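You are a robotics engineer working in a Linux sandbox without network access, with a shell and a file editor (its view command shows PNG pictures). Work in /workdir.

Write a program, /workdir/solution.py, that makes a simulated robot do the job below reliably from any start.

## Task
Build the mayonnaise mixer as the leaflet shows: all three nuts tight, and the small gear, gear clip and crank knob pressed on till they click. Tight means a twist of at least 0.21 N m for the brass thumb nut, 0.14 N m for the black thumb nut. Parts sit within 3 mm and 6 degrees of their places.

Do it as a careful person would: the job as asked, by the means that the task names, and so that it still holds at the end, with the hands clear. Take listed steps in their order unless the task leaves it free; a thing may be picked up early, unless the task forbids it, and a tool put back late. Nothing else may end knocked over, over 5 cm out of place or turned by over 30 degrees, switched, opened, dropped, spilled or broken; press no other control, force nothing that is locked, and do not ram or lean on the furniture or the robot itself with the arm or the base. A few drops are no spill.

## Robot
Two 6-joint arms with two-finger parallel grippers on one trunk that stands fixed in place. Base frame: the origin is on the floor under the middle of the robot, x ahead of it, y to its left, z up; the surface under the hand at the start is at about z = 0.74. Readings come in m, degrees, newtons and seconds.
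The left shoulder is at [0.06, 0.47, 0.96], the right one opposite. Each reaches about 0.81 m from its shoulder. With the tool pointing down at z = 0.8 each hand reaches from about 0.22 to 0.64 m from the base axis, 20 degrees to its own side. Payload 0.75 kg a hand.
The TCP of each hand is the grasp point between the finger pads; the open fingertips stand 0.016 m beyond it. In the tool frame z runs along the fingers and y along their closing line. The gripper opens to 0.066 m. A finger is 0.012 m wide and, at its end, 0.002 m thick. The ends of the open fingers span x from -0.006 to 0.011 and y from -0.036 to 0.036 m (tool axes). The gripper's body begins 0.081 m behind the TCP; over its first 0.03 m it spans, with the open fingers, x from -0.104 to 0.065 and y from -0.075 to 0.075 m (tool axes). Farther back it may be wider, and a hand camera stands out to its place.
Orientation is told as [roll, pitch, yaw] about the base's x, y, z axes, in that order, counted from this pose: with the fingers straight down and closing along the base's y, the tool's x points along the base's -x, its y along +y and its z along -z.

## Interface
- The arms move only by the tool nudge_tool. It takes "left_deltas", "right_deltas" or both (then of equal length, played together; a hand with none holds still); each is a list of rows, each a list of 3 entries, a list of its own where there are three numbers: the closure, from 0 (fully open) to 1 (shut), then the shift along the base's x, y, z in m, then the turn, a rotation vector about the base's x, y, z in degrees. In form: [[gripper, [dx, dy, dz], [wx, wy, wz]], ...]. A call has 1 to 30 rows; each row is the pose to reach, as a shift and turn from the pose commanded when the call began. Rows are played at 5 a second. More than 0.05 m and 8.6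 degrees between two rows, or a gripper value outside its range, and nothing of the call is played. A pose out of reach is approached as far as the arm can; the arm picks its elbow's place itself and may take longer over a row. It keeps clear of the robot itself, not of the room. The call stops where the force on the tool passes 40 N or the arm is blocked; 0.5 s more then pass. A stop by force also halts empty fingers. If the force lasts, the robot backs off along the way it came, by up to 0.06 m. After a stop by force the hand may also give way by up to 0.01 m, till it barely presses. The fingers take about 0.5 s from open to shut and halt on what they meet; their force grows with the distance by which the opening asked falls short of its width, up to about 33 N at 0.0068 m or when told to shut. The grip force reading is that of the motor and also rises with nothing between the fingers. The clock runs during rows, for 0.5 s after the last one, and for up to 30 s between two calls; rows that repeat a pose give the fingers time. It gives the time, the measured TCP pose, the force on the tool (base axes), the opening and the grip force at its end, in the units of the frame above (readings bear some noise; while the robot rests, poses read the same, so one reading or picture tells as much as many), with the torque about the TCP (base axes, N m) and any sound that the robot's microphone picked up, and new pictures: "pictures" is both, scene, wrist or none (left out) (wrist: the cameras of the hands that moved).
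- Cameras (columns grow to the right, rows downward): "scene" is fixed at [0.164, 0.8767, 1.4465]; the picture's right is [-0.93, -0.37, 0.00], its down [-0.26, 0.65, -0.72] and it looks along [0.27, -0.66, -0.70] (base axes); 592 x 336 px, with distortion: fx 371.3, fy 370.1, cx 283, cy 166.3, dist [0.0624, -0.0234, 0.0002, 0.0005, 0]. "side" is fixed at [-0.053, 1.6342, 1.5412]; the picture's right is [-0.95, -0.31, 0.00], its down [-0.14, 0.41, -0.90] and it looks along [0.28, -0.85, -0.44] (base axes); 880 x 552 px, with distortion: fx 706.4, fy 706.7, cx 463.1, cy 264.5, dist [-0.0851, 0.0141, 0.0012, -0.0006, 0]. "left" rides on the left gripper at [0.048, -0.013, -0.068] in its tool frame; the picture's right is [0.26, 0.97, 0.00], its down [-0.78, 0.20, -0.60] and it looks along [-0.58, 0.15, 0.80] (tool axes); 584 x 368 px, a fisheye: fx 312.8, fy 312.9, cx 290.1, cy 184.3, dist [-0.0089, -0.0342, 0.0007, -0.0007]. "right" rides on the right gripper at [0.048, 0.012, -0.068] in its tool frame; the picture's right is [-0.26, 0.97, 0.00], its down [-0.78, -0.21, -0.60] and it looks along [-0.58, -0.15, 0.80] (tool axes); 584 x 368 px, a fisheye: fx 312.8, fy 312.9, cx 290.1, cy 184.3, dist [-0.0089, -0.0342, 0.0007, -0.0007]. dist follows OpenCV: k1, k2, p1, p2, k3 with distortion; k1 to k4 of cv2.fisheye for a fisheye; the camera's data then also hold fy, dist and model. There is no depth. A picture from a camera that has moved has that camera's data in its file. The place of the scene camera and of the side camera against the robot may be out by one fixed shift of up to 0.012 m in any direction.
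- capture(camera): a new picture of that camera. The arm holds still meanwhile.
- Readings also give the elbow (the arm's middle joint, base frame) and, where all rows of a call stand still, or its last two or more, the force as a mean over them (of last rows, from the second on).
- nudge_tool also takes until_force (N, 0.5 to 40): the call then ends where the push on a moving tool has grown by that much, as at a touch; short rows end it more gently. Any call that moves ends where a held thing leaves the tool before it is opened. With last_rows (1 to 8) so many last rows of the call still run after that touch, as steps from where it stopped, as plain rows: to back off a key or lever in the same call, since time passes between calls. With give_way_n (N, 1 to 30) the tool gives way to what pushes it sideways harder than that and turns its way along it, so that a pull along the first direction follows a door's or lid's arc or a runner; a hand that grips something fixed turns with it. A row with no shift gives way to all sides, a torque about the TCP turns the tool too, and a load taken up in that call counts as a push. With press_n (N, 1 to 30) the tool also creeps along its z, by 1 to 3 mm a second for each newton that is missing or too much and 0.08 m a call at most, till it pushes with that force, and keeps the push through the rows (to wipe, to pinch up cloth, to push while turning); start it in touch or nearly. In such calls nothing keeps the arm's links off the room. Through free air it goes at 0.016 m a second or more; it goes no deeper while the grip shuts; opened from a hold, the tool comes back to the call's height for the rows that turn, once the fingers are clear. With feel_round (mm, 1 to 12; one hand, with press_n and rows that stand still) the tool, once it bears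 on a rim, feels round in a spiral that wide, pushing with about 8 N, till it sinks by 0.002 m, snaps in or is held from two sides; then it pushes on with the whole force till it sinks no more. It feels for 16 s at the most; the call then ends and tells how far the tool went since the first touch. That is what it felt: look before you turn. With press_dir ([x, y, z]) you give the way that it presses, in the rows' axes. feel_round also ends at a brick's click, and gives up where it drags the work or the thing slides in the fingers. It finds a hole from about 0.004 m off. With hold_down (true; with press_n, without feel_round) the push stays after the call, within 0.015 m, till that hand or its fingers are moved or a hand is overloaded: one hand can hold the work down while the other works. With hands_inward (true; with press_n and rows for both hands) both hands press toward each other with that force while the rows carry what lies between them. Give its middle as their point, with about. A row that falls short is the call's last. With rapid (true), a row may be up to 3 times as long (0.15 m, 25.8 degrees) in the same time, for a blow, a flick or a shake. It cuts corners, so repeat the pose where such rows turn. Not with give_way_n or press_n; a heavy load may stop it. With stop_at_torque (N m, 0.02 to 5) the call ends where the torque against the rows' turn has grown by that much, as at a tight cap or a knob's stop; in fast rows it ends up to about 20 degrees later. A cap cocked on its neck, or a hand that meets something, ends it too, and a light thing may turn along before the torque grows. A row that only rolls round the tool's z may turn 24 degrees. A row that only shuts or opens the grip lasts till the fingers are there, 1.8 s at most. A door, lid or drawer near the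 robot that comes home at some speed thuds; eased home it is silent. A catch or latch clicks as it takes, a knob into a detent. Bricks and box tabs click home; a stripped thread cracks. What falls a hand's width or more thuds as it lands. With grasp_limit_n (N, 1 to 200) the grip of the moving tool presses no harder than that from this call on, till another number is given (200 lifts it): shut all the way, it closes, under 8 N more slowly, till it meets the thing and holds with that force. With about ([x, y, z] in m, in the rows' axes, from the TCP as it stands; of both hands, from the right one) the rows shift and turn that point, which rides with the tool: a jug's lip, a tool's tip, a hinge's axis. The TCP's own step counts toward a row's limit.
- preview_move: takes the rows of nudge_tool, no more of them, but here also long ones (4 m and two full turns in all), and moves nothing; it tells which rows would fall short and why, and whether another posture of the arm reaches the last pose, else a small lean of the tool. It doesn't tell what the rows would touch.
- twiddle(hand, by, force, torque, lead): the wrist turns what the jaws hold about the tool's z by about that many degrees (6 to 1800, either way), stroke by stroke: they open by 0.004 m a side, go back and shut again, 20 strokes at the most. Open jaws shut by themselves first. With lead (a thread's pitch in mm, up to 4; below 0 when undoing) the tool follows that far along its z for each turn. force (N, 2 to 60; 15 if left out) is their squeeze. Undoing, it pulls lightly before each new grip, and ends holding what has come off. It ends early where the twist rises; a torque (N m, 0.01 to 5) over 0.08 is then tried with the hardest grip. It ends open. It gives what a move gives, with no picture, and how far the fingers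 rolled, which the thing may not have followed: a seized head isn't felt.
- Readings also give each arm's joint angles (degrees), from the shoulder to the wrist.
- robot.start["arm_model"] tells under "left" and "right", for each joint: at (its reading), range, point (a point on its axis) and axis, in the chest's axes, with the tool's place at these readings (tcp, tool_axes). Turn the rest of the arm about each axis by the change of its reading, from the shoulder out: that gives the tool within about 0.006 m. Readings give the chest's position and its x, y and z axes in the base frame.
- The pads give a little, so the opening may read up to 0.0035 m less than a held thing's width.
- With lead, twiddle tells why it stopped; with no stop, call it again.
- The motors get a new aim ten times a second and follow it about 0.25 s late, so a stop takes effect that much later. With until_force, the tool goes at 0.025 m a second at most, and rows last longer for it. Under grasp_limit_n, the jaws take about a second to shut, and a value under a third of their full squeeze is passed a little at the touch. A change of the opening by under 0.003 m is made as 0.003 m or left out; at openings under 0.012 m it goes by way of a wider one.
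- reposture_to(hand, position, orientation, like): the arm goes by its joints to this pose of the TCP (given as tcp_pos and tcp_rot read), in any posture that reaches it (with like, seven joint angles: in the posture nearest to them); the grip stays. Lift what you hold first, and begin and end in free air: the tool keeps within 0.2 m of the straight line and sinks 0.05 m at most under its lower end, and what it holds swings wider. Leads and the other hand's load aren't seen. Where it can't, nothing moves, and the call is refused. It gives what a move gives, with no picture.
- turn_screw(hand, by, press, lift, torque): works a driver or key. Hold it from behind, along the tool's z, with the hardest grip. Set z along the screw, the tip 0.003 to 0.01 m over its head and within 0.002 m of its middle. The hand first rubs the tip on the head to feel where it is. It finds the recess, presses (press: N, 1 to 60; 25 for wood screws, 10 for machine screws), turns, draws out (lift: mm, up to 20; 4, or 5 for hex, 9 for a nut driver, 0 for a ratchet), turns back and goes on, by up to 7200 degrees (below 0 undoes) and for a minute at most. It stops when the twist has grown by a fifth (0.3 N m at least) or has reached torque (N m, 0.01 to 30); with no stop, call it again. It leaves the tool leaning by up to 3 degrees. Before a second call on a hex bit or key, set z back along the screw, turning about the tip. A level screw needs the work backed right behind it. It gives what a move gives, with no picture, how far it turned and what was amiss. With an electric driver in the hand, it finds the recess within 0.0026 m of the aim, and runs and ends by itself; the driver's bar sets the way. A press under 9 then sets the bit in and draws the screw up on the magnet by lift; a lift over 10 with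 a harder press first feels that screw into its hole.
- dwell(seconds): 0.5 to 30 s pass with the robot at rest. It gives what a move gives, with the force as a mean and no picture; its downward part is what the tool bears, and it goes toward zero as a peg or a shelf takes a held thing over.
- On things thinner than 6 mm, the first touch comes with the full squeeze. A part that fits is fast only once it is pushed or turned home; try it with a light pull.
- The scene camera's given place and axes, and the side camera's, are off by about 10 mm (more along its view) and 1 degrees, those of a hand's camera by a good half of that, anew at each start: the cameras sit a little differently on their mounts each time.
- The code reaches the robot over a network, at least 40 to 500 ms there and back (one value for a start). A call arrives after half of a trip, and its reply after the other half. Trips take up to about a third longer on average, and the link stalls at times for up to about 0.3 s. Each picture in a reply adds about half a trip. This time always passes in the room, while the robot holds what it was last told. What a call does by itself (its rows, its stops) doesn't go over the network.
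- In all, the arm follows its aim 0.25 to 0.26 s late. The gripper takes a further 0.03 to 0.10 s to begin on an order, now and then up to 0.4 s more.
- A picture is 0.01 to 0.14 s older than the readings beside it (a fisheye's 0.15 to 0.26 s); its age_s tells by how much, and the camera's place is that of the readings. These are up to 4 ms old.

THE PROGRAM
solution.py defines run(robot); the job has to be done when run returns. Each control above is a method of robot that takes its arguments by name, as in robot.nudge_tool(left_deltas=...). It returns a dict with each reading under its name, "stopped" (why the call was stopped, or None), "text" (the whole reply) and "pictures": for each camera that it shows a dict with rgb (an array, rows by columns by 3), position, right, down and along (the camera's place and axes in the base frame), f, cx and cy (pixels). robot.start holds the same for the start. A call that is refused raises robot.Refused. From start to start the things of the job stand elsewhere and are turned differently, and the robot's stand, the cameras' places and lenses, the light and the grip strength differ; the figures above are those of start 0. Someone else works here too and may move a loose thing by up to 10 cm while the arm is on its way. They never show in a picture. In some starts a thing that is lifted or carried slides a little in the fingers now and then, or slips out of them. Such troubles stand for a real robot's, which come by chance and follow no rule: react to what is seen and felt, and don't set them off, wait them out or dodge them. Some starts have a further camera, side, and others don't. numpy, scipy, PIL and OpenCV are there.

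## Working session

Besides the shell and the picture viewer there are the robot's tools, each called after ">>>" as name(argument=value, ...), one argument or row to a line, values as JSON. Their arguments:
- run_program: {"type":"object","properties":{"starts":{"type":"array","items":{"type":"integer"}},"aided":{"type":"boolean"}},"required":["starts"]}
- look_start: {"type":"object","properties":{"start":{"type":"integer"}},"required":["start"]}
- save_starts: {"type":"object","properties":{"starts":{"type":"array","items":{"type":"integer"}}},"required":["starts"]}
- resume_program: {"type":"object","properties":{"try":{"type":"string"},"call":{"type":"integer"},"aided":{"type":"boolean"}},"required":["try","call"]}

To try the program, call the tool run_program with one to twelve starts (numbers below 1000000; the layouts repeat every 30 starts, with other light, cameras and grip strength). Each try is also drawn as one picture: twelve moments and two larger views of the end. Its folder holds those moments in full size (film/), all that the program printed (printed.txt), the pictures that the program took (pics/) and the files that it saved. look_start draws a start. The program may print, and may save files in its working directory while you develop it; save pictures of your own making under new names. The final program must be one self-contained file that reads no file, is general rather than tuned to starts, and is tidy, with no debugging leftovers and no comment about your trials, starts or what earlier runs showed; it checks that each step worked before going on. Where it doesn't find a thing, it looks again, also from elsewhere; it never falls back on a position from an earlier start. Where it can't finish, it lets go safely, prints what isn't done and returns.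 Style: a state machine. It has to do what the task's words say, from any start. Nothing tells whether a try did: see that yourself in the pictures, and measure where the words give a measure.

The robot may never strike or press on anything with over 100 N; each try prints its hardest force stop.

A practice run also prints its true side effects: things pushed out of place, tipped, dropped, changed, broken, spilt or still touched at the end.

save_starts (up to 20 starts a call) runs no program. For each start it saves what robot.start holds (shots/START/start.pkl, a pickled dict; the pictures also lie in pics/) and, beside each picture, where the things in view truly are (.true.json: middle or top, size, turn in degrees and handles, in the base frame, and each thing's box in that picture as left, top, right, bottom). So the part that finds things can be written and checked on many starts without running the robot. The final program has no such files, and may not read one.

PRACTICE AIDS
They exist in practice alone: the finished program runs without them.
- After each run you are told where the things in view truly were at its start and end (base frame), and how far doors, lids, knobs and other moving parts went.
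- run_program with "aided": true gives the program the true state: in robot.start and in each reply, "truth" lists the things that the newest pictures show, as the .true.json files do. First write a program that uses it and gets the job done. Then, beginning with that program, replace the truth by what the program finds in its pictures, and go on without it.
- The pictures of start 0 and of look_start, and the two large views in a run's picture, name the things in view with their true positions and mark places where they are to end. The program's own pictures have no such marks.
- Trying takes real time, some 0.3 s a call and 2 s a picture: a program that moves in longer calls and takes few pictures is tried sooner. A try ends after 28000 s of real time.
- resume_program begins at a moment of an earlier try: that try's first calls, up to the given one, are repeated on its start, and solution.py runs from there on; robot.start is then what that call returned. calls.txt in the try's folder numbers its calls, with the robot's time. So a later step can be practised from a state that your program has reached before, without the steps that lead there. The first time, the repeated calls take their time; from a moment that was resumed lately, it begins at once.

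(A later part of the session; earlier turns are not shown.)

>>> run_program(
  starts=[300,301,302,303,304,305,306,307,309,314,318,322],
  aided=true,
)

```text
start 300: the program ran to its end; ended at 1787 s after 633 calls; force stops 0; side effects: none; picture: runs/035_start300/film.png
truly, at the start (base frame, m): mixer jar middle [0.525, 0.238, 0.789], turned -90.0 degrees; beater middle [0.336, 0.233, 0.808], turned 26.0 degrees; splash collar middle [0.545, 0.384, 0.759], turned -7.0 degrees; gear deck middle [0.504, -0.202, 0.785], turned -90.0 degrees; middle gear middle [0.506, -0.262, 0.757], turned 103.0 degrees; large gear middle [0.321, -0.149, 0.763], turned -94.0 degrees; oil dripper middle [0.439, 0.346, 0.778], turned 125.0 degrees; drip needle middle [0.434, 0.469, 0.746], turned 47.0 degrees; lemon dripper middle [0.387, 0.407, 0.778], turned -72.0 degrees; drip needle middle [0.417, 0.585, 0.746], turned 17.0 degrees; brass thumb nut middle [0.3, -0.275, 0.759], turned -39.0 degrees; brass thumb nut middle [0.489, -0.363, 0.75], turned 66.0 degrees; small gear middle [0.545, -0.124, 0.762], turned -90.0 degrees; gear clip middle [0.34, -0.017, 0.759], turned -90.0 degrees; black thumb nut middle [0.34, 0.048, 0.759], turned -90.0 degrees; crank knob middle [0.349, 0.092, 0.762], turned 117.0 degrees
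truly, at the end (base frame, m): mixer jar middle [0.465, 0.049, 0.807], turned -122.0 degrees; beater middle [0.464, 0.049, 0.831], turned 145.0 degrees; splash collar middle [0.464, 0.049, 0.845], turned -81.0 degrees; gear deck middle [0.499, 0.049, 0.881], turned -90.0 degrees; middle gear middle [0.498, 0.048, 0.875], turned 56.0 degrees; large gear middle [0.558, 0.049, 0.881], turned -94.0 degrees; oil dripper middle [0.436, 0.073, 0.885], turned 94.0 degrees; drip needle middle [0.434, 0.024, 0.899], turned -76.0 degrees; lemon dripper middle [0.436, 0.025, 0.885], turned -42.0 degrees; drip needle middle [0.435, 0.075, 0.899], turned -150.0 degrees; brass thumb nut middle [0.45, 0.133, 0.885], turned -93.0 degrees; brass thumb nut middle [0.45, -0.037, 0.885], turned -29.0 degrees; small gear middle [0.464, 0.049, 0.881], turned -80.0 degrees; gear clip middle [0.497, 0.049, 0.888], turned -75.0 degrees; black thumb nut middle [0.361, -0.073, 0.759], turned -114.0 degrees; crank knob middle [0.587, 0.047, 0.906], turned 150.0 degrees
Not done: ['black nut']

start 301: the program ran to its end; ended at 1913 s after 697 calls; force stops 0; side effects: none; picture: runs/035_start301/film.png
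truly, at the start (base frame, m): mixer jar middle [0.575, 0.138, 0.789], turned -90.0 degrees; beater middle [0.374, 0.113, 0.808], turned 111.0 degrees; splash collar middle [0.612, 0.306, 0.759], turned -25.0 degrees; gear deck middle [0.555, -0.302, 0.785], turned -90.0 degrees; middle gear middle [0.564, -0.35, 0.757], turned 147.0 degrees; large gear middle [0.399, -0.242, 0.763], turned -90.0 degrees; oil dripper middle [0.441, 0.34, 0.778], turned 109.0 degrees; drip needle middle [0.512, 0.317, 0.758], turned -53.0 degrees; lemon dripper middle [0.388, 0.252, 0.778], turned -123.0 degrees; drip needle middle [0.483, 0.201, 0.758], turned 136.0 degrees; brass thumb nut middle [0.354, -0.158, 0.759], turned 64.0 degrees; brass thumb nut middle [0.412, -0.443, 0.759], turned -180.0 degrees; small gear middle [0.595, -0.224, 0.762], turned -90.0 degrees; gear clip middle [0.39, -0.117, 0.759], turned -90.0 degrees; black thumb nut middle [0.39, -0.052, 0.759], turned -90.0 degrees; crank knob middle [0.39, 0.013, 0.781], turned -90.0 degrees
truly, at the end (base frame, m): mixer jar middle [0.515, -0.051, 0.807], turned -87.0 degrees; beater middle [0.514, -0.052, 0.831], turned 94.0 degrees; splash collar middle [0.514, -0.053, 0.845], turned -106.0 degrees; gear deck middle [0.549, -0.052, 0.881], turned -90.0 degrees; middle gear middle [0.548, -0.051, 0.875], turned -171.0 degrees; large gear middle [0.608, -0.052, 0.881], turned -97.0 degrees; oil dripper middle [0.488, -0.028, 0.885], turned 172.0 degrees; drip needle middle [0.487, -0.026, 0.899], turned -59.0 degrees; lemon dripper middle [0.487, -0.075, 0.885], turned 31.0 degrees; drip needle middle [0.488, -0.074, 0.899], turned 31.0 degrees; brass thumb nut middle [0.5, 0.033, 0.885], turned 126.0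 degrees; brass thumb nut middle [0.5, -0.137, 0.885], turned 154.0 degrees; small gear middle [0.514, -0.052, 0.881], turned -72.0 degrees; gear clip middle [0.548, -0.052, 0.888], turned 70.0 degrees; black thumb nut middle [0.609, -0.052, 0.908], turned -108.0 degrees; crank knob middle [0.637, -0.055, 0.906], turned -118.0 degrees
built

start 302: the program ran to its end; ended at 1989 s after 635 calls; force stops 0; side effects: none; picture: runs/035_start302/film.png
truly, at the start (base frame, m): mixer jar middle [0.532, 0.145, 0.789], turned 171.0 degrees; beater middle [0.38, 0.154, 0.808], turned -86.0 degrees; splash collar middle [0.626, 0.317, 0.757], turned 57.0 degrees; gear deck middle [0.555, -0.302, 0.785], turned -90.0 degrees; middle gear middle [0.584, -0.423, 0.757], turned 96.0 degrees; large gear middle [0.392, -0.343, 0.763], turned 83.0 degrees; oil dripper middle [0.482, 0.386, 0.766], turned -13.0 degrees; drip needle middle [0.482, 0.342, 0.757], turned 60.0 degrees; lemon dripper middle [0.416, 0.221, 0.778], turned 180.0 degrees; drip needle middle [0.381, 0.327, 0.758], turned 38.0 degrees; brass thumb nut middle [0.346, -0.146, 0.759], turned 95.0 degrees; brass thumb nut middle [0.349, -0.436, 0.759], turned 129.0 degrees; small gear middle [0.595, -0.224, 0.762], turned -90.0 degrees; gear clip middle [0.39, -0.117, 0.759], turned -90.0 degrees; black thumb nut middle [0.39, -0.052, 0.759], turned -90.0 degrees; crank knob middle [0.396, 0.076, 0.762], turned -6.0 degrees
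truly, at the end (base frame, m): mixer jar middle [0.513, -0.054, 0.807], turned 114.0 degrees; beater middle [0.513, -0.053, 0.831], turned -164.0 degrees; splash collar middle [0.513, -0.055, 0.845], turned -3.0 degrees; gear deck middle [0.548, -0.052, 0.881], turned -90.0 degrees; middle gear middle [0.546, -0.052, 0.875], turned 88.0 degrees; large gear middle [0.606, -0.051, 0.881], turned -88.0 degrees; oil dripper middle [0.485, -0.027, 0.885], turned -133.0 degrees; drip needle middle [0.486, -0.026, 0.899], turned 62.0 degrees; lemon dripper middle [0.485, -0.076, 0.885], turned -162.0 degrees; drip needle middle [0.483, -0.077, 0.899], turned 90.0 degrees; brass thumb nut middle [0.498, 0.032, 0.885], turned 156.0 degrees; brass thumb nut middle [0.499, -0.138, 0.885], turned -134.0 degrees; small gear middle [0.61, -0.083, 0.782], turned 1.0 degrees; gear clip middle [0.546, -0.052, 0.888], turned 16.0 degrees; black thumb nut middle [0.538, -0.016, 0.859], turned -27.0 degrees; crank knob middle [0.635, -0.05, 0.906], turned 113.0 degrees
Not done: ['small gear', 'black nut']

start 303: the program ran to its end; ended at 2050 s after 630 calls; force stops 0; side effects: none; picture: runs/035_start303/film.png
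truly, at the start (base frame, m): mixer jar middle [0.495, 0.182, 0.789], turned -6.0 degrees; beater middle [0.343, 0.159, 0.808], turned 159.0 degrees; splash collar middle [0.587, 0.34, 0.755], turned -80.0 degrees; gear deck middle [0.505, -0.302, 0.785], turned -90.0 degrees; middle gear middle [0.668, -0.434, 0.745], turned 31.0 degrees; large gear middle [0.349, -0.242, 0.763], turned -90.0 degrees; oil dripper middle [0.413, 0.408, 0.754], turned 10.0 degrees; drip needle middle [0.297, 0.279, 0.755], turned -116.0 degrees; lemon dripper middle [0.343, 0.365, 0.766], turned 131.0 degrees; drip needle middle [0.501, 0.392, 0.746], turned 41.0 degrees; brass thumb nut middle [0.299, -0.38, 0.759], turned -149.0 degrees; brass thumb nut middle [0.313, -0.163, 0.759], turned 83.0 degrees; small gear middle [0.545, -0.224, 0.762], turned -90.0 degrees; gear clip middle [0.356, -0.139, 0.759], turned 43.0 degrees; black thumb nut middle [0.34, -0.052, 0.759], turned -90.0 degrees; crank knob middle [0.376, 0.081, 0.762], turned -178.0 degrees
truly, at the end (base frame, m): mixer jar middle [0.465, -0.052, 0.807], turned -82.0 degrees; beater middle [0.465, -0.052, 0.831], turned 75.0 degrees; splash collar middle [0.466, -0.053, 0.845], turned -156.0 degrees; gear deck middle [0.499, -0.052, 0.881], turned -90.0 degrees; middle gear middle [0.498, -0.051, 0.875], turned 3.0 degrees; large gear middle [0.558, -0.052, 0.881], turned -94.0 degrees; oil dripper middle [0.436, -0.027, 0.885], turned 105.0 degrees; drip needle middle [0.437, -0.074, 0.899], turned 31.0 degrees; lemon dripper middle [0.437, -0.075, 0.885], turned -45.0 degrees; drip needle middle [0.556, -0.026, 0.8], turned -144.0 degrees; brass thumb nut middle [0.45, -0.137, 0.884], turned 80.0 degrees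; brass thumb nut middle [0.45, 0.033, 0.885], turned 118.0 degrees; small gear middle [0.611, -0.097, 0.752], turned -89.0 degrees; gear clip middle [0.498, -0.052, 0.888], turned 87.0 degrees; black thumb nut middle [0.558, -0.052, 0.908], turned 49.0 degrees; crank knob middle [0.587, -0.054, 0.906], turned -143.0 degrees
Not done: ['small gear', 'needle', 'needle']

start 304: the program ran to its end; ended at 2608 s after 847 calls; force stops 0; side effects: none; picture: runs/035_start304/film.png
truly, at the start (base frame, m): mixer jar middle [0.575, 0.138, 0.789], turned -90.0 degrees; beater middle [0.436, 0.147, 0.808], turned -76.0 degrees; splash collar middle [0.619, 0.291, 0.759], turned 38.0 degrees; gear deck middle [0.554, -0.302, 0.785], turned -90.0 degrees; middle gear middle [0.648, -0.304, 0.757], turned 45.0 degrees; large gear middle [0.399, -0.242, 0.763], turned -90.0 degrees; oil dripper middle [0.481, 0.339, 0.778], turned -15.0 degrees; drip needle middle [0.358, 0.209, 0.758], turned -25.0 degrees; lemon dripper middle [0.388, 0.369, 0.766], turned 117.0 degrees; drip needle middle [0.365, 0.324, 0.758], turned -17.0 degrees; brass thumb nut middle [0.369, -0.318, 0.759], turned 17.0 degrees; brass thumb nut middle [0.518, -0.439, 0.759], turned 115.0 degrees; small gear middle [0.667, -0.155, 0.75], turned 16.0 degrees; gear clip middle [0.41, -0.093, 0.759], turned 75.0 degrees; black thumb nut middle [0.39, -0.052, 0.759], turned -90.0 degrees; crank knob middle [0.418, 0.023, 0.763], turned 16.0 degrees
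truly, at the end (base frame, m): mixer jar middle [0.487, -0.054, 0.807], turned -94.0 degrees; beater middle [0.487, -0.054, 0.831], turned 18.0 degrees; splash collar middle [0.487, -0.053, 0.845], turned -41.0 degrees; gear deck middle [0.521, -0.056, 0.881], turned -96.0 degrees; middle gear middle [0.52, -0.056, 0.875], turned 33.0 degrees; large gear middle [0.387, -0.247, 0.763], turned 67.0 degrees; oil dripper middle [0.461, -0.027, 0.885], turned -125.0 degrees; drip needle middle [0.46, -0.026, 0.899], turned 63.0 degrees; lemon dripper middle [0.456, -0.073, 0.885], turned -12.0 degrees; drip needle middle [0.455, -0.074, 0.899], turned 173.0 degrees; brass thumb nut middle [0.48, 0.033, 0.885], turned -93.0 degrees; brass thumb nut middle [0.463, -0.136, 0.885], turned 32.0 degrees; small gear middle [0.487, -0.053, 0.881], turned 54.0 degrees; gear clip middle [0.519, -0.056, 0.888], turned 113.0 degrees; black thumb nut middle [0.811, 0.281, 0.754], turned 54.0 degrees; crank knob middle [0.655, -0.043, 0.75], turned -123.0 degrees
Not done: ['large gear', 'black nut', 'knob']

start 305: the program ran to its end; ended at 1743 s after 621 calls; force stops 0; side effects: none; picture: runs/035_start305/film.png
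truly, at the start (base frame, m): mixer jar middle [0.525, 0.088, 0.789], turned -90.0 degrees; beater middle [0.385, 0.078, 0.808], turned -90.0 degrees; splash collar middle [0.56, 0.225, 0.759], turned -89.0 degrees; gear deck middle [0.505, -0.352, 0.785], turned -90.0 degrees; middle gear middle [0.561, -0.513, 0.753], turned -67.0 degrees; large gear middle [0.349, -0.292, 0.763], turned -90.0 degrees; oil dripper middle [0.41, 0.173, 0.779], turned -90.0 degrees; drip needle middle [0.31, 0.155, 0.758], turned -145.0 degrees; lemon dripper middle [0.417, 0.32, 0.766], turned -17.0 degrees; drip needle middle [0.606, 0.4, 0.746], turned 98.0 degrees; brass thumb nut middle [0.47, -0.485, 0.759], turned -143.0 degrees; brass thumb nut middle [0.415, -0.51, 0.753], turned -7.0 degrees; small gear middle [0.613, -0.145, 0.75], turned 156.0 degrees; gear clip middle [0.34, -0.167, 0.759], turned -90.0 degrees; black thumb nut middle [0.339, -0.069, 0.759], turned 109.0 degrees; crank knob middle [0.351, 0.012, 0.763], turned 70.0 degrees
truly, at the end (base frame, m): mixer jar middle [0.464, -0.101, 0.807], turned -74.0 degrees; beater middle [0.464, -0.101, 0.831], turned 149.0 degrees; splash collar middle [0.464, -0.101, 0.845], turned -177.0 degrees; gear deck middle [0.499, -0.102, 0.881], turned -90.0 degrees; middle gear middle [0.497, -0.102, 0.875], turned 9.0 degrees; large gear middle [0.557, -0.101, 0.881], turned -95.0 degrees; oil dripper middle [0.437, -0.077, 0.885], turned -30.0 degrees; drip needle middle [0.435, -0.127, 0.899], turned 74.0 degrees; lemon dripper middle [0.436, -0.125, 0.885], turned -47.0 degrees; drip needle middle [0.436, -0.076, 0.899], turned -30.0 degrees; brass thumb nut middle [0.45, -0.017, 0.885], turned 107.0 degrees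; brass thumb nut middle [0.45, -0.187, 0.885], turned -19.0 degrees; small gear middle [0.464, -0.101, 0.881], turned 175.0 degrees; gear clip middle [0.497, -0.102, 0.888], turned -15.0 degrees; black thumb nut middle [0.558, -0.102, 0.908], turned 28.0 degrees; crank knob middle [0.586, -0.104, 0.906], turned 170.0 degrees
built

start 306: the program ran to its end; ended at 1791 s after 654 calls; force stops 0; side effects: mixer wheel nut on the floor; picture: runs/035_start306/film.png
truly, at the start (base frame, m): mixer jar middle [0.525, 0.088, 0.789], turned -90.0 degrees; beater middle [0.337, 0.089, 0.808], turned 65.0 degrees; splash collar middle [0.549, 0.226, 0.759], turned 86.0 degrees; gear deck middle [0.504, -0.352, 0.785], turned -90.0 degrees; middle gear middle [0.721, -0.383, 0.745], turned -5.0 degrees; large gear middle [0.334, -0.264, 0.763], turned -1.0 degrees; oil dripper middle [0.312, 0.232, 0.778], turned -36.0 degrees; drip needle middle [0.38, 0.206, 0.758], turned 162.0 degrees; lemon dripper middle [0.333, 0.284, 0.778], turned 87.0 degrees; drip needle middle [0.314, 0.165, 0.758], turned -118.0 degrees; brass thumb nut middle [0.334, -0.432, 0.759], turned -92.0 degrees; brass thumb nut middle [0.356, -0.511, 0.753], turned -67.0 degrees; small gear middle [0.624, -0.365, 0.75], turned -25.0 degrees; gear clip middle [0.367, -0.155, 0.759], turned -157.0 degrees; black thumb nut middle [0.34, -0.102, 0.759], turned -90.0 degrees; crank knob middle [0.34, -0.037, 0.781], turned -90.0 degrees
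truly, at the end (base frame, m): mixer jar middle [0.465, -0.101, 0.807], turned -137.0 degrees; beater middle [0.464, -0.101, 0.831], turned 24.0 degrees; splash collar middle [0.464, -0.101, 0.845], turned 13.0 degrees; gear deck middle [0.5, -0.102, 0.881], turned -90.0 degrees; middle gear middle [0.498, -0.102, 0.875], turned -13.0 degrees; large gear middle [0.558, -0.102, 0.881], turned -95.0 degrees; oil dripper middle [0.437, -0.077, 0.885], turned -136.0 degrees; drip needle middle [0.436, -0.123, 0.899], turned 44.0 degrees; lemon dripper middle [0.436, -0.125, 0.885], turned -172.0 degrees; drip needle middle [0.436, -0.075, 0.899], turned 58.0 degrees; brass thumb nut middle [0.45, -0.017, 0.885], turned 32.0 degrees; brass thumb nut middle [0.45, -0.187, 0.884], turned -80.0 degrees; small gear middle [0.464, -0.101, 0.881], turned -153.0 degrees; gear clip middle [0.498, -0.102, 0.888], turned 106.0 degrees; black thumb nut middle [0.622, -0.757, 0.007], turned -176.0 degrees; crank knob middle [0.587, -0.105, 0.906], turned -64.0 degrees
Not done: ['black nut']

start 307: the program ran to its end; ended at 2853 s after 989 calls; force stops 1, the hardest at 40 N; side effects: none; picture: runs/035_start307/film.png
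truly, at the start (base frame, m): mixer jar middle [0.575, 0.188, 0.789], turned -90.0 degrees; beater middle [0.375, 0.151, 0.808], turned -66.0 degrees; splash collar middle [0.56, 0.316, 0.759], turned 1.0 degrees; gear deck middle [0.555, -0.252, 0.785], turned -90.0 degrees; middle gear middle [0.611, -0.304, 0.757], turned 99.0 degrees; large gear middle [0.42, -0.194, 0.763], turned 0.0 degrees; oil dripper middle [0.46, 0.422, 0.766], turned -148.0 degrees; drip needle middle [0.466, 0.285, 0.758], turned -113.0 degrees; lemon dripper middle [0.421, 0.271, 0.778], turned 75.0 degrees; drip needle middle [0.347, 0.4, 0.754], turned 20.0 degrees; brass thumb nut middle [0.346, -0.084, 0.759], turned -53.0 degrees; brass thumb nut middle [0.367, -0.412, 0.75], turned 159.0 degrees; small gear middle [0.595, -0.174, 0.762], turned -90.0 degrees; gear clip middle [0.413, -0.089, 0.759], turned 5.0 degrees; black thumb nut middle [0.407, -0.041, 0.759], turned -150.0 degrees; crank knob middle [0.407, 0.075, 0.762], turned 148.0 degrees
truly, at the end (base frame, m): mixer jar middle [0.498, 0.024, 0.807], turned -160.0 degrees; beater middle [0.507, 0.018, 0.826], turned 40.0 degrees; splash collar middle [0.496, 0.026, 0.851], turned 41.0 degrees; gear deck middle [0.531, 0.027, 0.884], turned -89.0 degrees; middle gear middle [0.53, 0.028, 0.878], turned 74.0 degrees; large gear middle [0.59, 0.029, 0.885], turned -94.0 degrees; oil dripper middle [0.468, 0.05, 0.887], turned -97.0 degrees; drip needle middle [0.467, 0.052, 0.901], turned 83.0 degrees; lemon dripper middle [0.471, 0.002, 0.889], turned -133.0 degrees; drip needle middle [0.47, 0.004, 0.902], turned -72.0 degrees; brass thumb nut middle [0.48, 0.11, 0.885], turned -71.0 degrees; brass thumb nut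 middle [0.484, -0.06, 0.885], turned 154.0 degrees; small gear middle [0.493, 0.033, 0.883], turned -124.0 degrees; gear clip middle [0.53, 0.027, 0.891], turned 6.0 degrees; black thumb nut middle [0.662, -0.153, 0.754], turned -155.0 degrees; crank knob middle [0.619, 0.027, 0.91], turned 72.0 degrees
Not done: ['beater', 'small gear', 'black nut']

start 309: the program ran to its end; ended at 2492 s after 763 calls; force stops 0; side effects: none; picture: runs/035_start309/film.png
truly, at the start (base frame, m): mixer jar middle [0.525, 0.038, 0.789], turned -90.0 degrees; beater middle [0.341, 0.022, 0.808], turned 164.0 degrees; splash collar middle [0.538, 0.23, 0.759], turned 103.0 degrees; gear deck middle [0.505, -0.402, 0.785], turned -90.0 degrees; middle gear middle [0.594, -0.556, 0.754], turned -46.0 degrees; large gear middle [0.349, -0.342, 0.763], turned -90.0 degrees; oil dripper middle [0.312, 0.267, 0.766], turned 20.0 degrees; drip needle middle [0.378, 0.116, 0.758], turned 18.0 degrees; lemon dripper middle [0.364, 0.244, 0.778], turned -116.0 degrees; drip needle middle [0.32, 0.095, 0.758], turned 166.0 degrees; brass thumb nut middle [0.419, -0.549, 0.759], turned -32.0 degrees; brass thumb nut middle [0.359, -0.543, 0.759], turned 19.0 degrees; small gear middle [0.545, -0.324, 0.762], turned -90.0 degrees; gear clip middle [0.36, -0.051, 0.759], turned 114.0 degrees; black thumb nut middle [0.35, -0.134, 0.759], turned 8.0 degrees; crank knob middle [0.34, -0.087, 0.781], turned -90.0 degrees
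truly, at the end (base frame, m): mixer jar middle [0.463, -0.151, 0.807], turned -113.0 degrees; beater middle [0.463, -0.151, 0.831], turned -165.0 degrees; splash collar middle [0.462, -0.15, 0.845], turned 44.0 degrees; gear deck middle [0.499, -0.152, 0.881], turned -90.0 degrees; middle gear middle [0.497, -0.152, 0.875], turned 97.0 degrees; large gear middle [0.558, -0.152, 0.881], turned -94.0 degrees; oil dripper middle [0.435, -0.127, 0.885], turned -99.0 degrees; drip needle middle [0.434, -0.176, 0.899], turned -134.0 degrees; lemon dripper middle [0.436, -0.176, 0.885], turned -164.0 degrees; drip needle middle [0.434, -0.128, 0.899], turned 29.0 degrees; brass thumb nut middle [0.45, -0.237, 0.884], turned 140.0 degrees; brass thumb nut middle [0.45, -0.067, 0.885], turned -74.0 degrees; small gear middle [0.464, -0.151, 0.881], turned -149.0 degrees; gear clip middle [0.497, -0.152, 0.888], turned -157.0 degrees; black thumb nut middle [0.558, -0.151, 0.908], turned 93.0 degrees; crank knob middle [0.587, -0.154, 0.906], turned -71.0 degrees
built

start 314: the program ran to its end; ended at 3106 s after 1047 calls; force stops 0; side effects: none; picture: runs/035_start314/film.png
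truly, at the start (base frame, m): mixer jar middle [0.525, 0.188, 0.789], turned -90.0 degrees; beater middle [0.361, 0.176, 0.808], turned 163.0 degrees; splash collar middle [0.542, 0.402, 0.758], turned 120.0 degrees; gear deck middle [0.505, -0.252, 0.785], turned -90.0 degrees; middle gear middle [0.599, -0.377, 0.755], turned 48.0 degrees; large gear middle [0.352, -0.173, 0.763], turned 99.0 degrees; oil dripper middle [0.519, 0.286, 0.778], turned 180.0 degrees; drip needle middle [0.315, 0.308, 0.758], turned 20.0 degrees; lemon dripper middle [0.315, 0.352, 0.778], turned 156.0 degrees; drip needle middle [0.351, 0.253, 0.758], turned 140.0 degrees; brass thumb nut middle [0.319, -0.355, 0.759], turned -176.0 degrees; brass thumb nut middle [0.427, -0.41, 0.754], turned -26.0 degrees; small gear middle [0.636, -0.273, 0.75], turned 172.0 degrees; gear clip middle [0.34, -0.067, 0.759], turned -90.0 degrees; black thumb nut middle [0.357, -0.023, 0.759], turned -159.0 degrees; crank knob middle [0.358, 0.087, 0.763], turned -83.0 degrees
truly, at the end (base frame, m): mixer jar middle [0.465, -0.001, 0.807], turned -133.0 degrees; beater middle [0.465, -0.001, 0.831], turned 83.0 degrees; splash collar middle [0.465, -0.002, 0.845], turned 1.0 degrees; gear deck middle [0.499, -0.001, 0.881], turned -90.0 degrees; middle gear middle [0.497, -0.002, 0.875], turned 62.0 degrees; large gear middle [0.558, -0.001, 0.881], turned -85.0 degrees; oil dripper middle [0.435, 0.024, 0.886], turned 149.0 degrees; drip needle middle [0.435, -0.024, 0.899], turned 164.0 degrees; lemon dripper middle [0.436, -0.025, 0.885], turned -61.0 degrees; drip needle middle [0.433, 0.026, 0.9], turned 4.0 degrees; brass thumb nut middle [0.45, 0.083, 0.885], turned 113.0 degrees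; brass thumb nut middle [0.45, -0.087, 0.885], turned 15.0 degrees; small gear middle [0.451, 0.004, 0.884], turned -135.0 degrees; gear clip middle [0.458, -0.034, 0.878], turned -98.0 degrees; black thumb nut middle [0.558, -0.001, 0.908], turned 135.0 degrees; crank knob middle [0.586, 0.002, 0.906], turned -112.0 degrees
Not done: ['small gear', 'clip']

start 318: the program ran to its end; ended at 2677 s after 986 calls; force stops 0; side effects: mixer beater on the floor; picture: runs/035_start318/film.png
truly, at the start (base frame, m): mixer jar middle [0.575, 0.188, 0.789], turned -90.0 degrees; beater middle [0.375, 0.135, 0.808], turned 43.0 degrees; splash collar middle [0.549, 0.336, 0.759], turned 92.0 degrees; gear deck middle [0.555, -0.252, 0.785], turned -90.0 degrees; middle gear middle [0.603, -0.381, 0.757], turned 48.0 degrees; large gear middle [0.399, -0.192, 0.763], turned -90.0 degrees; oil dripper middle [0.355, 0.249, 0.778], turned -76.0 degrees; drip needle middle [0.376, 0.406, 0.753], turned 113.0 degrees; lemon dripper middle [0.434, 0.388, 0.778], turned -64.0 degrees; drip needle middle [0.41, 0.335, 0.758], turned 25.0 degrees; brass thumb nut middle [0.41, -0.28, 0.759], turned 34.0 degrees; brass thumb nut middle [0.354, -0.297, 0.759], turned -114.0 degrees; small gear middle [0.595, -0.174, 0.762], turned -90.0 degrees; gear clip middle [0.39, -0.067, 0.759], turned -90.0 degrees; black thumb nut middle [0.39, -0.002, 0.759], turned -90.0 degrees; crank knob middle [0.39, 0.063, 0.781], turned -90.0 degrees
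truly, at the end (base frame, m): mixer jar middle [0.487, 0.015, 0.807], turned -133.0 degrees; beater middle [0.364, 0.297, 0.025], turned -54.0 degrees; splash collar middle [0.487, 0.016, 0.845], turned -9.0 degrees; gear deck middle [0.521, 0.018, 0.881], turned -87.0 degrees; middle gear middle [0.519, 0.018, 0.875], turned 16.0 degrees; large gear middle [0.58, 0.021, 0.881], turned -96.0 degrees; oil dripper middle [0.457, 0.038, 0.885], turned -22.0 degrees; drip needle middle [0.456, 0.037, 0.899], turned 11.0 degrees; lemon dripper middle [0.461, -0.011, 0.885], turned -14.0 degrees; drip needle middle [0.461, -0.009, 0.899], turned -10.0 degrees; brass thumb nut middle [0.468, 0.1, 0.885], turned -65.0 degrees; brass thumb nut middle [0.478, -0.07, 0.885], turned 111.0 degrees; small gear middle [0.481, 0.018, 0.88], turned -85.0 degrees; gear clip middle [0.52, 0.018, 0.888], turned -105.0 degrees; black thumb nut middle [0.58, 0.021, 0.908], turned -129.0 degrees; crank knob middle [0.609, 0.018, 0.906], turned 11.0 degrees
Not done: ['beater', 'small gear']

start 322: the program ran to its end; ended at 1759 s after 692 calls; force stops 0; side effects: none; picture: runs/035_start322/film.png
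truly, at the start (base frame, m): mixer jar middle [0.558, 0.109, 0.789], turned -27.0 degrees; beater middle [0.385, 0.078, 0.808], turned -90.0 degrees; splash collar middle [0.524, 0.328, 0.754], turned -61.0 degrees; gear deck middle [0.505, -0.352, 0.785], turned -90.0 degrees; middle gear middle [0.55, -0.475, 0.757], turned 67.0 degrees; large gear middle [0.349, -0.292, 0.763], turned -90.0 degrees; oil dripper middle [0.409, 0.327, 0.766], turned 78.0 degrees; drip needle middle [0.356, 0.232, 0.758], turned 122.0 degrees; lemon dripper middle [0.42, 0.148, 0.778], turned -34.0 degrees; drip needle middle [0.304, 0.147, 0.757], turned 144.0 degrees; brass thumb nut middle [0.281, -0.397, 0.754], turned -88.0 degrees; brass thumb nut middle [0.356, -0.51, 0.753], turned 63.0 degrees; small gear middle [0.545, -0.274, 0.762], turned -90.0 degrees; gear clip middle [0.34, -0.167, 0.759], turned -90.0 degrees; black thumb nut middle [0.337, -0.087, 0.759], turned -87.0 degrees; crank knob middle [0.334, -0.015, 0.763], turned 124.0 degrees
truly, at the end (base frame, m): mixer jar middle [0.464, -0.101, 0.807], turned -84.0 degrees; beater middle [0.464, -0.101, 0.831], turned -95.0 degrees; splash collar middle [0.463, -0.102, 0.845], turned -96.0 degrees; gear deck middle [0.498, -0.102, 0.881], turned -90.0 degrees; middle gear middle [0.497, -0.102, 0.875], turned -5.0 degrees; large gear middle [0.557, -0.102, 0.881], turned -87.0 degrees; oil dripper middle [0.435, -0.078, 0.885], turned 135.0 degrees; drip needle middle [0.434, -0.077, 0.899], turned 45.0 degrees; lemon dripper middle [0.437, -0.126, 0.885], turned -90.0 degrees; drip needle middle [0.435, -0.126, 0.899], turned 45.0 degrees; brass thumb nut middle [0.45, -0.017, 0.885], turned -15.0 degrees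; brass thumb nut middle [0.45, -0.187, 0.885], turned 102.0 degrees; small gear middle [0.464, -0.101, 0.881], turned -45.0 degrees; gear clip middle [0.497, -0.102, 0.888], turned -2.0 degrees; black thumb nut middle [0.558, -0.102, 0.908], turned -76.0 degrees; crank knob middle [0.586, -0.1, 0.906], turned -23.0 degrees
built
```

```bash
cd /workdir
for s in 300 301 302 303 304 305 306 307 309 314 318 322; do echo "== $s"; grep -h -E "DROP |SETBACK|SKIPPED|CRASH" runs/035_start$s/log.txt | grep -v "on purpose" | sed -E 's/ cpu[0-9]+//; s/SETBACK //; s/ +/ /g' | cut -c1-130; done
```

```text
== 300
[0 0s] TO DROP ['black nut', 'beater', 'small gear', 'needle', 'middle gear', 'brass nut', 'brass nut']
[72 249s] DROP beater [-44. 59. 168.] TRUE [-184 59 16] z [-28 61] tilt 103
[81 314s] the beater is not before the fingers
[169 567s] the brass nut is not before the fingers
[173 583s] the brass nut is not where it was
[187 617s] DROP brass nut [ 43. -115. 193.] TRUE [ 22 -275 7] z [ 0 15] tilt 180
[237 758s] DROP brass nut [ 43. -392. 69.] TRUE [ 41 -395 7] z [ 0 15] tilt 0
[278 846s] DROP small gear [ 94. -155. 129.] TRUE [ 104 -149 10] z [ 0 21] tilt 0
[316 955s] the middle gear is not where it was
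[330 986s] DROP middle gear [ 64. -337. 114.] TRUE [ 61 -336 5] z [ 0 10] tilt 0
[422 1196s] DROP black nut [-91. -43. 206.] TRUE [ -86 -114 7] z [ 0 15] tilt 180
[435 1239s] the fingers missed the black nut
[441 1259s] the black nut is not where it was
[472 1374s] the black nut is not before the fingers
[475 1386s] the black nut is not before the fingers
[480 1406s] the black nut is not before the fingers
[482 1412s] there is no way to take the black nut
[482 1412s] the black nut is not where it was
[482 1412s] SKIPPED black nut TRUE [-104 -121 7] z [ 0 15] tilt 180
[486 1428s] the knob is not where it was
[568 1628s] DROP needle [ 1. 553. 145.] TRUE [ -7 536 -1] z [-14 12] tilt 96
== 301
[0 0s] TO DROP ['needle', 'brass nut', 'knob', 'collar', 'clip', 'black nut', 'lemon dripper']
[99 325s] DROP collar [110. 292. 197.] TRUE [119 292 7] z [ 0 14] tilt 0
[179 528s] DROP brass nut [ -50. -343. 88.] TRUE [ -38 -346 7] z [ 0 15] tilt 0
[188 556s] the brass nut is not where it was
[291 823s] DROP clip [-106. -41. 144.] TRUE [-84 -24 7] z [ 0 14] tilt 180
[359 997s] DROP black nut [-92. 30. 207.] TRUE [-90 83 7] z [ 0 15] tilt 180
[383 1076s] the black nut is not where it was
[393 1104s] the fingers missed the black nut
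[400 1125s] the black nut is not before the fingers
[405 1143s] the black nut is not before the fingers
[414 1169s] the fingers missed the black nut
[416 1172s] the black nut is not where it was
[475 1352s] DROP knob [-111. 88. 155.] TRUE [-102 117 10] z [-7 28] tilt 84
[555 1557s] DROP lemon dripper [-89. 289. 135.] TRUE [-127 318 15] z [-7 36] tilt 89
[581 1628s] the lemon dripper does not go on
[594 1658s] the lemon dripper does not go on
[604 1686s] the lemon dripper does not go on
[646 1784s] DROP needle [ 40. 230. 211.] TRUE [-32 254 6] z [-8 19] tilt 83
== 302
[0 0s] TO DROP ['small gear', 'black nut', 'knob', 'clip', 'brass nut', 'middle gear', 'lemon dripper']
[161 490s] DROP brass nut [ -14. -210. 128.] TRUE [ 9 -238 7] z [ 0 15] tilt 0
[174 530s] the right arm did not get through (stopped in row 1 (right hand): the held thing left the tool; the commanded pose is n
[211 621s] DROP small gear [ 68. -84. 160.] TRUE [ 96 -31 30] z [ 9 51] tilt 115
[221 690s] the small gear is not before the fingers
[225 704s] the small gear is not where it was
[257 845s] there is no way to take the small gear
[259 857s] there is no way to take the small gear
[259 857s] the small gear is not where it was
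[266 917s] there is no way to take the small gear
[270 937s] the small gear is not where it was
[270 937s] SKIPPED small gear TRUE [ 96 -31 30] z [ 9 51] tilt 115
[281 966s] DROP middle gear [ 86. -358. 85.] TRUE [ 87 -358 5] z [ 0 10] tilt 0
[318 1060s] DROP clip [-45. -17. 200.] TRUE [-124 50 8] z [-2 19] tilt 90
[327 1100s] the clip is not before the fingers
[403 1287s] DROP black nut [ 18. 23. 186.] TRUE [ 23 36 107] z [100 115] tilt 0
[410 1321s] there is no way to take the black nut
[414 1337s] the black nut is not where it was
[444 1454s] there is no way to take the black nut
[446 1462s] there is no way to take the black nut
[446 1462s] the black nut is not where it was
[454 1507s] the black nut is not before the fingers
[457 1518s] the black nut is not before the fingers
[457 1518s] SKIPPED black nut TRUE [ 23 36 107] z [100 115] tilt 0
[470 1552s] DROP knob [-101. 163. 109.] TRUE [-103 146 10] z [-7 28] tilt 84
[555 1772s] DROP lemon dripper [-86. 223. 280.] TRUE [ -8 214 14] z [-4 32] tilt 90
== 303
[0 0s] TO DROP ['black nut', 'lemon dripper', 'small gear', 'middle gear', 'oil dripper', 'brass nut', 'needle']
[151 491s] DROP brass nut [ -64. -238. 109.] TRUE [ -63 -238 7] z [ 0 15] tilt 0
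[182 586s] the small gear is not where it was
[199 632s] DROP small gear [ 21. -88. 163.] TRUE [146 -45 0] z [-23 23] tilt 118
[208 695s] the small gear is not before the fingers
[211 711s] the small gear is not before the fingers
[217 735s] the small gear is not before the fingers
[220 751s] the small gear is not before the fingers
[221 753s] the small gear is not where it was
[255 897s] the small gear is not where it was
[255 897s] SKIPPED small gear TRUE [146 -45 0] z [-23 23] tilt 118
[265 930s] DROP middle gear [ 223. -339. 192.] TRUE [ 218 -340 -7] z [-12 -2] tilt 0
[347 1135s] DROP black nut [-112. 24. 141.] TRUE [-105 72 7] z [ 0 15] tilt 180
[374 1221s] the black nut is not before the fingers
[378 1234s] the black nut is not where it was
[459 1446s] DROP oil dripper [ -7. 425. 180.] TRUE [-38 528 2] z [-16 20] tilt 90
[497 1542s] DROP lemon dripper [ 17. 210. 276.] TRUE [-14 187 14] z [-6 35] tilt 90
[536 1648s] DROP needle [ 45. 176. 212.] TRUE [91 26 48] z [18 78] tilt 180
[546 1713s] the needle is not where it was
[577 1848s] there is no way to take the needle
[579 1858s] there is no way to take the needle
[579 1858s] the needle is not where it was
[587 1919s] there is no way to take the needle
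[589 1931s] there is no way to take the needle
[589 1931s] the needle is not where it was
[589 1931s] SKIPPED needle TRUE [91 26 48] z [18 78] tilt 180
[629 2042s] the needle is not where it was
[629 2042s] SKIPPED needle TRUE [-28 -22 147] z [117 178] tilt 3
== 304
[0 0s] TO DROP ['small gear', 'large gear', 'black nut', 'knob', 'lemon dripper', 'needle', 'brass nut']
[156 443s] DROP brass nut [ 18. -377. 71.] TRUE [ 16 -377 7] z [ 0 15] tilt 0
[193 531s] DROP small gear [ 128. -111. 78.] TRUE [ 129 -111 10] z [ 0 21] tilt 0
[284 755s] DROP large gear [ -52. -136. 183.] TRUE [ -99 -200 11] z [-2 23] tilt 178
[289 766s] the large gear is not to be seen
[317 870s] the large gear is not to be seen
[326 956s] the large gear is not where it was
[359 1080s] the large gear is not where it was
[363 1092s] the large gear is not to be seen
[391 1184s] the large gear is not to be seen
[396 1227s] the large gear is not to be seen
[396 1227s] SKIPPED large gear TRUE [ -99 -200 11] z [-2 23] tilt 178
[407 1270s] DROP black nut [-108. 29. 195.] TRUE [-117 82 14] z [-5 32] tilt 90
[416 1302s] the black nut is not where it was
[448 1417s] the black nut is not before the fingers
[467 1474s] the black nut does not go on
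[486 1515s] the black nut is not in its place
[490 1531s] the black nut is not in its place
[501 1584s] the black nut is not where it was
[535 1695s] the black nut is not before the fingers
[535 1695s] SKIPPED black nut TRUE [296 333 2] z [-13 16] tilt 90
[565 1765s] DROP knob [-83. 144. 241.] TRUE [-63 171 10] z [-7 28] tilt 84
[596 1859s] the knob is not in its place
[601 1874s] the knob is not in its place
[636 1976s] there is no way to take the knob
[638 1984s] there is no way to take the knob
[638 1984s] the knob is not where it was
[668 2100s] there is no way to take the knob
[670 2108s] there is no way to take the knob
[670 2108s] SKIPPED knob TRUE [140 9 -2] z [-19 16] tilt 85
[702 2176s] DROP lemon dripper [-61. 395. 304.] TRUE [-197 449 2] z [-16 20] tilt 90
[755 2304s] the needle is not where it was
[763 2348s] the needle is not where it was
[801 2467s] DROP needle [-59. 151. 243.] TRUE [-142 43 6] z [-8 19] tilt 83
== 305
[0 0s] TO DROP ['beater', 'black nut', 'knob', 'brass nut', 'lemon dripper', 'needle', 'small gear']
[82 272s] DROP beater [-68. 196. 175.] TRUE [-111 117 27] z [-35 89] tilt 107
[196 607s] DROP brass nut [ 74. -127. 160.] TRUE [ 115 -144 7] z [ 0 15] tilt 180
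[266 790s] DROP small gear [107. -94. 122.] TRUE [107 -95 28] z [18 39] tilt 0
[374 1050s] DROP black nut [ 121. -123. 149.] TRUE [ 121 -123 7] z [ 0 15] tilt 0
[409 1140s] DROP knob [ 9. 81. 311.] TRUE [196 228 -2] z [-19 16] tilt 84
[422 1220s] the knob is not where it was
[527 1515s] DROP lemon dripper [ 35. 350. 285.] TRUE [ 9 271 15] z [-7 36] tilt 90
[566 1611s] DROP needle [197. 495. 203.] TRUE [281 575 -6] z [-20 7] tilt 83
== 306
[0 0s] TO DROP ['black nut', 'clip', 'needle', 'brass nut', 'small gear', 'collar', 'brass nut']
[101 292s] DROP collar [ 97. 276. 196.] TRUE [101 275 7] z [ 0 14] tilt 0
[158 431s] DROP brass nut [ -73. -322. 176.] TRUE [ -23 -331 7] z [ 0 15] tilt 180
[184 499s] the brass nut is not before the fingers
[219 584s] DROP brass nut [ -14. -283. 120.] TRUE [ -36 -211 10] z [-5 26] tilt 25
[252 665s] DROP small gear [ 107. -106. 154.] TRUE [ 189 -235 0] z [-18 17] tilt 115
[340 887s] DROP clip [-79. -25. 165.] TRUE [-136 -43 7] z [ 0 14] tilt 180
[419 1062s] DROP black nut [-43. 34. 166.] TRUE [-377 -150 -700] z [-716 -684] tilt 85
[429 1121s] the black nut is not before the fingers
[431 1126s] there is no way to take the black nut
[435 1141s] the black nut is not where it was
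[467 1254s] the black nut is not where it was
[478 1324s] the black nut is not before the fingers
[481 1337s] the black nut is not before the fingers
[485 1352s] the black nut is not before the fingers
[485 1352s] SKIPPED black nut TRUE [ 157 -655 -745] z [-752 -737] tilt 0
[561 1524s] DROP needle [-51. 258. 263.] TRUE [-37 229 6] z [-8 19] tilt 83
[593 1605s] the needle is not where it was
[601 1637s] the needle is not where it was
== 307
[0 0s] TO DROP ['lemon dripper', 'beater', 'needle', 'needle', 'brass nut', 'knob', 'small gear']
[48 183s] the jar is not where it was
[79 267s] DROP beater [ -5. 26. 147.] TRUE [ 5 -9 74] z [ 18 129] tilt 61
[90 336s] the beater is not where it was
[122 464s] the beater is not where it was
[129 525s] the beater is not before the fingers
[131 530s] there is no way to take the beater
[134 557s] the beater is not before the fingers
[135 559s] the beater is not where it was
[165 673s] there is no way to take the beater
[165 673s] SKIPPED beater TRUE [ 5 -9 74] z [ 18 129] tilt 61
[210 806s] the deck does not go home
[221 830s] the deck does not go home
[234 855s] the deck does not go home
[249 883s] the deck does not go home
[300 998s] DROP brass nut [ -23. -237. 114.] TRUE [ -48 -212 14] z [ 0 29] tilt 147
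[325 1061s] the brass nut is not where it was
[339 1096s] the fingers are held up at the brass nut
[374 1167s] DROP small gear [ 89. -167. 66.] TRUE [ 95 -163 10] z [ 0 21] tilt 0
[428 1298s] the small gear did not click
[443 1338s] the small gear did not click
[474 1401s] the small gear is not in its place
[478 1412s] the small gear is not in its place
[491 1486s] the small gear is not where it was
[521 1606s] there is no way to take the small gear
[530 1624s] the fingers missed the small gear
[530 1624s] SKIPPED small gear TRUE [ -3 8 130] z [118 142] tilt 4
[668 1935s] the black nut does not go on
[679 1963s] the black nut does not go on
[693 1991s] the black nut is not in its place
[697 2005s] the black nut is not in its place
[708 2078s] the black nut is not before the fingers
[713 2100s] the black nut is not before the fingers
[717 2120s] the black nut is not before the fingers
[722 2147s] the black nut is not before the fingers
[722 2147s] SKIPPED black nut TRUE [ 147 -151 2] z [-15 18] tilt 90
[735 2171s] DROP knob [-45. -30. 172.] TRUE [-127 -64 10] z [-7 28] tilt 84
[808 2349s] DROP lemon dripper [-55. 254. 159.] TRUE [-77 220 14] z [-4 32] tilt 90
[848 2441s] DROP needle [-69. 307. 197.] TRUE [-87 235 6] z [-7 19] tilt 83
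[893 2548s] the needle is not where it was
[901 2579s] the needle is not before the fingers
[926 2635s] DROP needle [ 22. 118. 193.] TRUE [-47 54 149] z [119 180] tilt 6
[936 2679s] the needle is not where it was
== 309
[0 0s] TO DROP ['brass nut', 'black nut', 'beater', 'collar', 'middle gear', 'knob', 'small gear']
[78 285s] DROP beater [-30. 60. 153.] TRUE [-26 74 121] z [ 52 189] tilt 33
[88 350s] the beater is not where it was
[120 490s] the beater is not where it was
[128 554s] the beater is not where it was
[161 696s] the beater is not where it was
[169 764s] the beater is not where it was
[202 903s] the beater is not where it was
[261 1091s] DROP collar [109. 367. 189.] TRUE [120 364 5] z [-15 25] tilt 12
[341 1302s] DROP brass nut [ 13. -292. 100.] TRUE [ 59 -206 7] z [ 0 15] tilt 0
[378 1396s] DROP small gear [ 72. -85. 157.] TRUE [ 86 -78 28] z [18 39] tilt 0
[425 1527s] DROP middle gear [ 146. -286. 123.] TRUE [ 162 -246 -7] z [-12 -2] tilt 0
[509 1736s] DROP black nut [-84. 45. 190.] TRUE [-89 71 7] z [ 0 15] tilt 0
[548 1843s] DROP knob [-82. 88. 214.] TRUE [-95 57 19] z [-5 42] tilt 111
[655 2142s] the needle is not where it was
[659 2154s] the needle is not to be seen
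[708 2335s] the needle is not where it was
== 314
[0 0s] TO DROP ['black nut', 'knob', 'large gear', 'small gear', 'clip', 'brass nut', 'needle']
[83 268s] the beater does not go on
[157 453s] DROP brass nut [ -45. -317. 212.] TRUE [ -38 -408 2] z [-20 25] tilt 66
[215 595s] DROP small gear [ 149. -163. 151.] TRUE [ 195 -122 0] z [-18 17] tilt 115
[222 638s] there is no way to take the small gear
[296 804s] the small gear does not go home
[308 828s] the small gear does not go home
[329 865s] the small gear is not in its place
[333 877s] the small gear is not in its place
[343 932s] the small gear is not where it was
[376 1069s] the small gear is not where it was
[376 1069s] SKIPPED small gear TRUE [-20 3 130] z [107 153] tilt 115
[411 1155s] DROP clip [-26. -23. 180.] TRUE [-27 -22 125] z [118 132] tilt 0
[421 1192s] the clip is not where it was
[452 1305s] the clip is not before the fingers
[474 1355s] the clip is not where it was
[482 1381s] the clip is not where it was
[515 1494s] the clip is not where it was
[523 1522s] the clip is not where it was
[556 1645s] the clip is not where it was
[556 1645s] SKIPPED clip TRUE [-27 -22 125] z [118 132] tilt 0
[597 1733s] DROP large gear [ 20. -25. 220.] TRUE [ 21 -29 140] z [116 165] tilt 17
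[640 1839s] DROP black nut [-91. -46. 187.] TRUE [-179 64 1] z [-18 20] tilt 90
[651 1886s] the black nut is not where it was
[683 2005s] the black nut is not where it was
[690 2039s] the black nut is not before the fingers
[694 2053s] the black nut is not where it was
[727 2172s] the black nut is not where it was
[731 2183s] the black nut is not to be seen
[815 2423s] DROP knob [113. 171. 130.] TRUE [141 175 6] z [-18 30] tilt 65
[883 2628s] the lemon dripper does not go on
[897 2659s] the lemon dripper does not go on
[919 2705s] the needle is not before the fingers
[944 2758s] the needle is not in its place
[950 2788s] the needle is not in its place
[983 2867s] the needle is not where it was
[992 2924s] the needle is not where it was
== 318
[0 0s] TO DROP ['oil dripper', 'brass nut', 'black nut', 'needle', 'beater', 'needle', 'knob']
[76 248s] DROP beater [-123. 102. 186.] TRUE [-152 295 -726] z [-792 -660] tilt 114
[85 310s] the beater is not where it was
[115 437s] there is no way to take the beater
[118 446s] there is no way to take the beater
[118 446s] the beater is not where it was
[127 510s] the beater is not where it was
[159 634s] the beater is not where it was
[167 693s] the beater is not where it was
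[167 693s] SKIPPED beater TRUE [-151 299 -727] z [-793 -660] tilt 114
[251 877s] DROP brass nut [-125. -279. 109.] TRUE [ -88 -265 7] z [ 0 15] tilt 180
[325 1048s] the small gear did not click
[343 1086s] the small gear did not click
[384 1172s] the small gear did not click
[402 1206s] the small gear did not click
[441 1290s] the small gear did not click
[457 1326s] the small gear did not click
[496 1408s] the small gear did not click
[512 1443s] the small gear did not click
[512 1443s] SKIPPED small gear TRUE [ -2 2 128] z [118 139] tilt 0
[628 1694s] DROP black nut [-106. -29. 212.] TRUE [-111 -60 7] z [ 0 15] tilt 180
[639 1736s] the black nut is not where it was
[686 1876s] the black nut is not where it was
[696 1902s] the fingers missed the black nut
[702 1918s] the black nut is not where it was
[765 2094s] DROP knob [-111. 39. 123.] TRUE [-126 19 10] z [-7 28] tilt 84
[824 2253s] DROP oil dripper [-118. 225. 184.] TRUE [-135 219 14] z [-6 35] tilt 90
[884 2391s] DROP needle [-39. 205. 196.] TRUE [-169 88 6] z [-8 19] tilt 83
[893 2423s] the needle is not where it was
[955 2601s] DROP needle [-90. 347. 89.] TRUE [-38 289 6] z [-8 19] tilt 83
== 322
[0 0s] TO DROP ['lemon dripper', 'clip', 'collar', 'middle gear', 'black nut', 'brass nut', 'knob']
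[81 271s] the right arm did not get through (stopped in row 6 (right hand): the held thing left the tool; the commanded pose is no
[122 412s] DROP collar [ 81. 285. 178.] TRUE [ 79 277 7] z [ 0 14] tilt 0
[199 605s] DROP brass nut [ -8. -267. 121.] TRUE [ -1 -217 7] z [ 0 15] tilt 180
[276 772s] DROP middle gear [ 90. -135. 139.] TRUE [ 88 -136 5] z [ 0 10] tilt 0
[310 851s] DROP clip [-114. -52. 70.] TRUE [-114 -49 7] z [ 0 14] tilt 0
[319 884s] the clip is not where it was
[408 1092s] DROP black nut [-94. 41. 159.] TRUE [-90 120 7] z [ 0 15] tilt 0
[464 1214s] DROP knob [ 129. -288. 218.] TRUE [ 270 -278 -1] z [-15 13] tilt 85
[509 1346s] the knob does not go on
[522 1374s] the knob does not go on
[545 1410s] the knob is not in its place
[549 1426s] the knob is not in its place
[612 1564s] DROP lemon dripper [ 8. 172. 338.] TRUE [-44 142 14] z [-4 32] tilt 90
```

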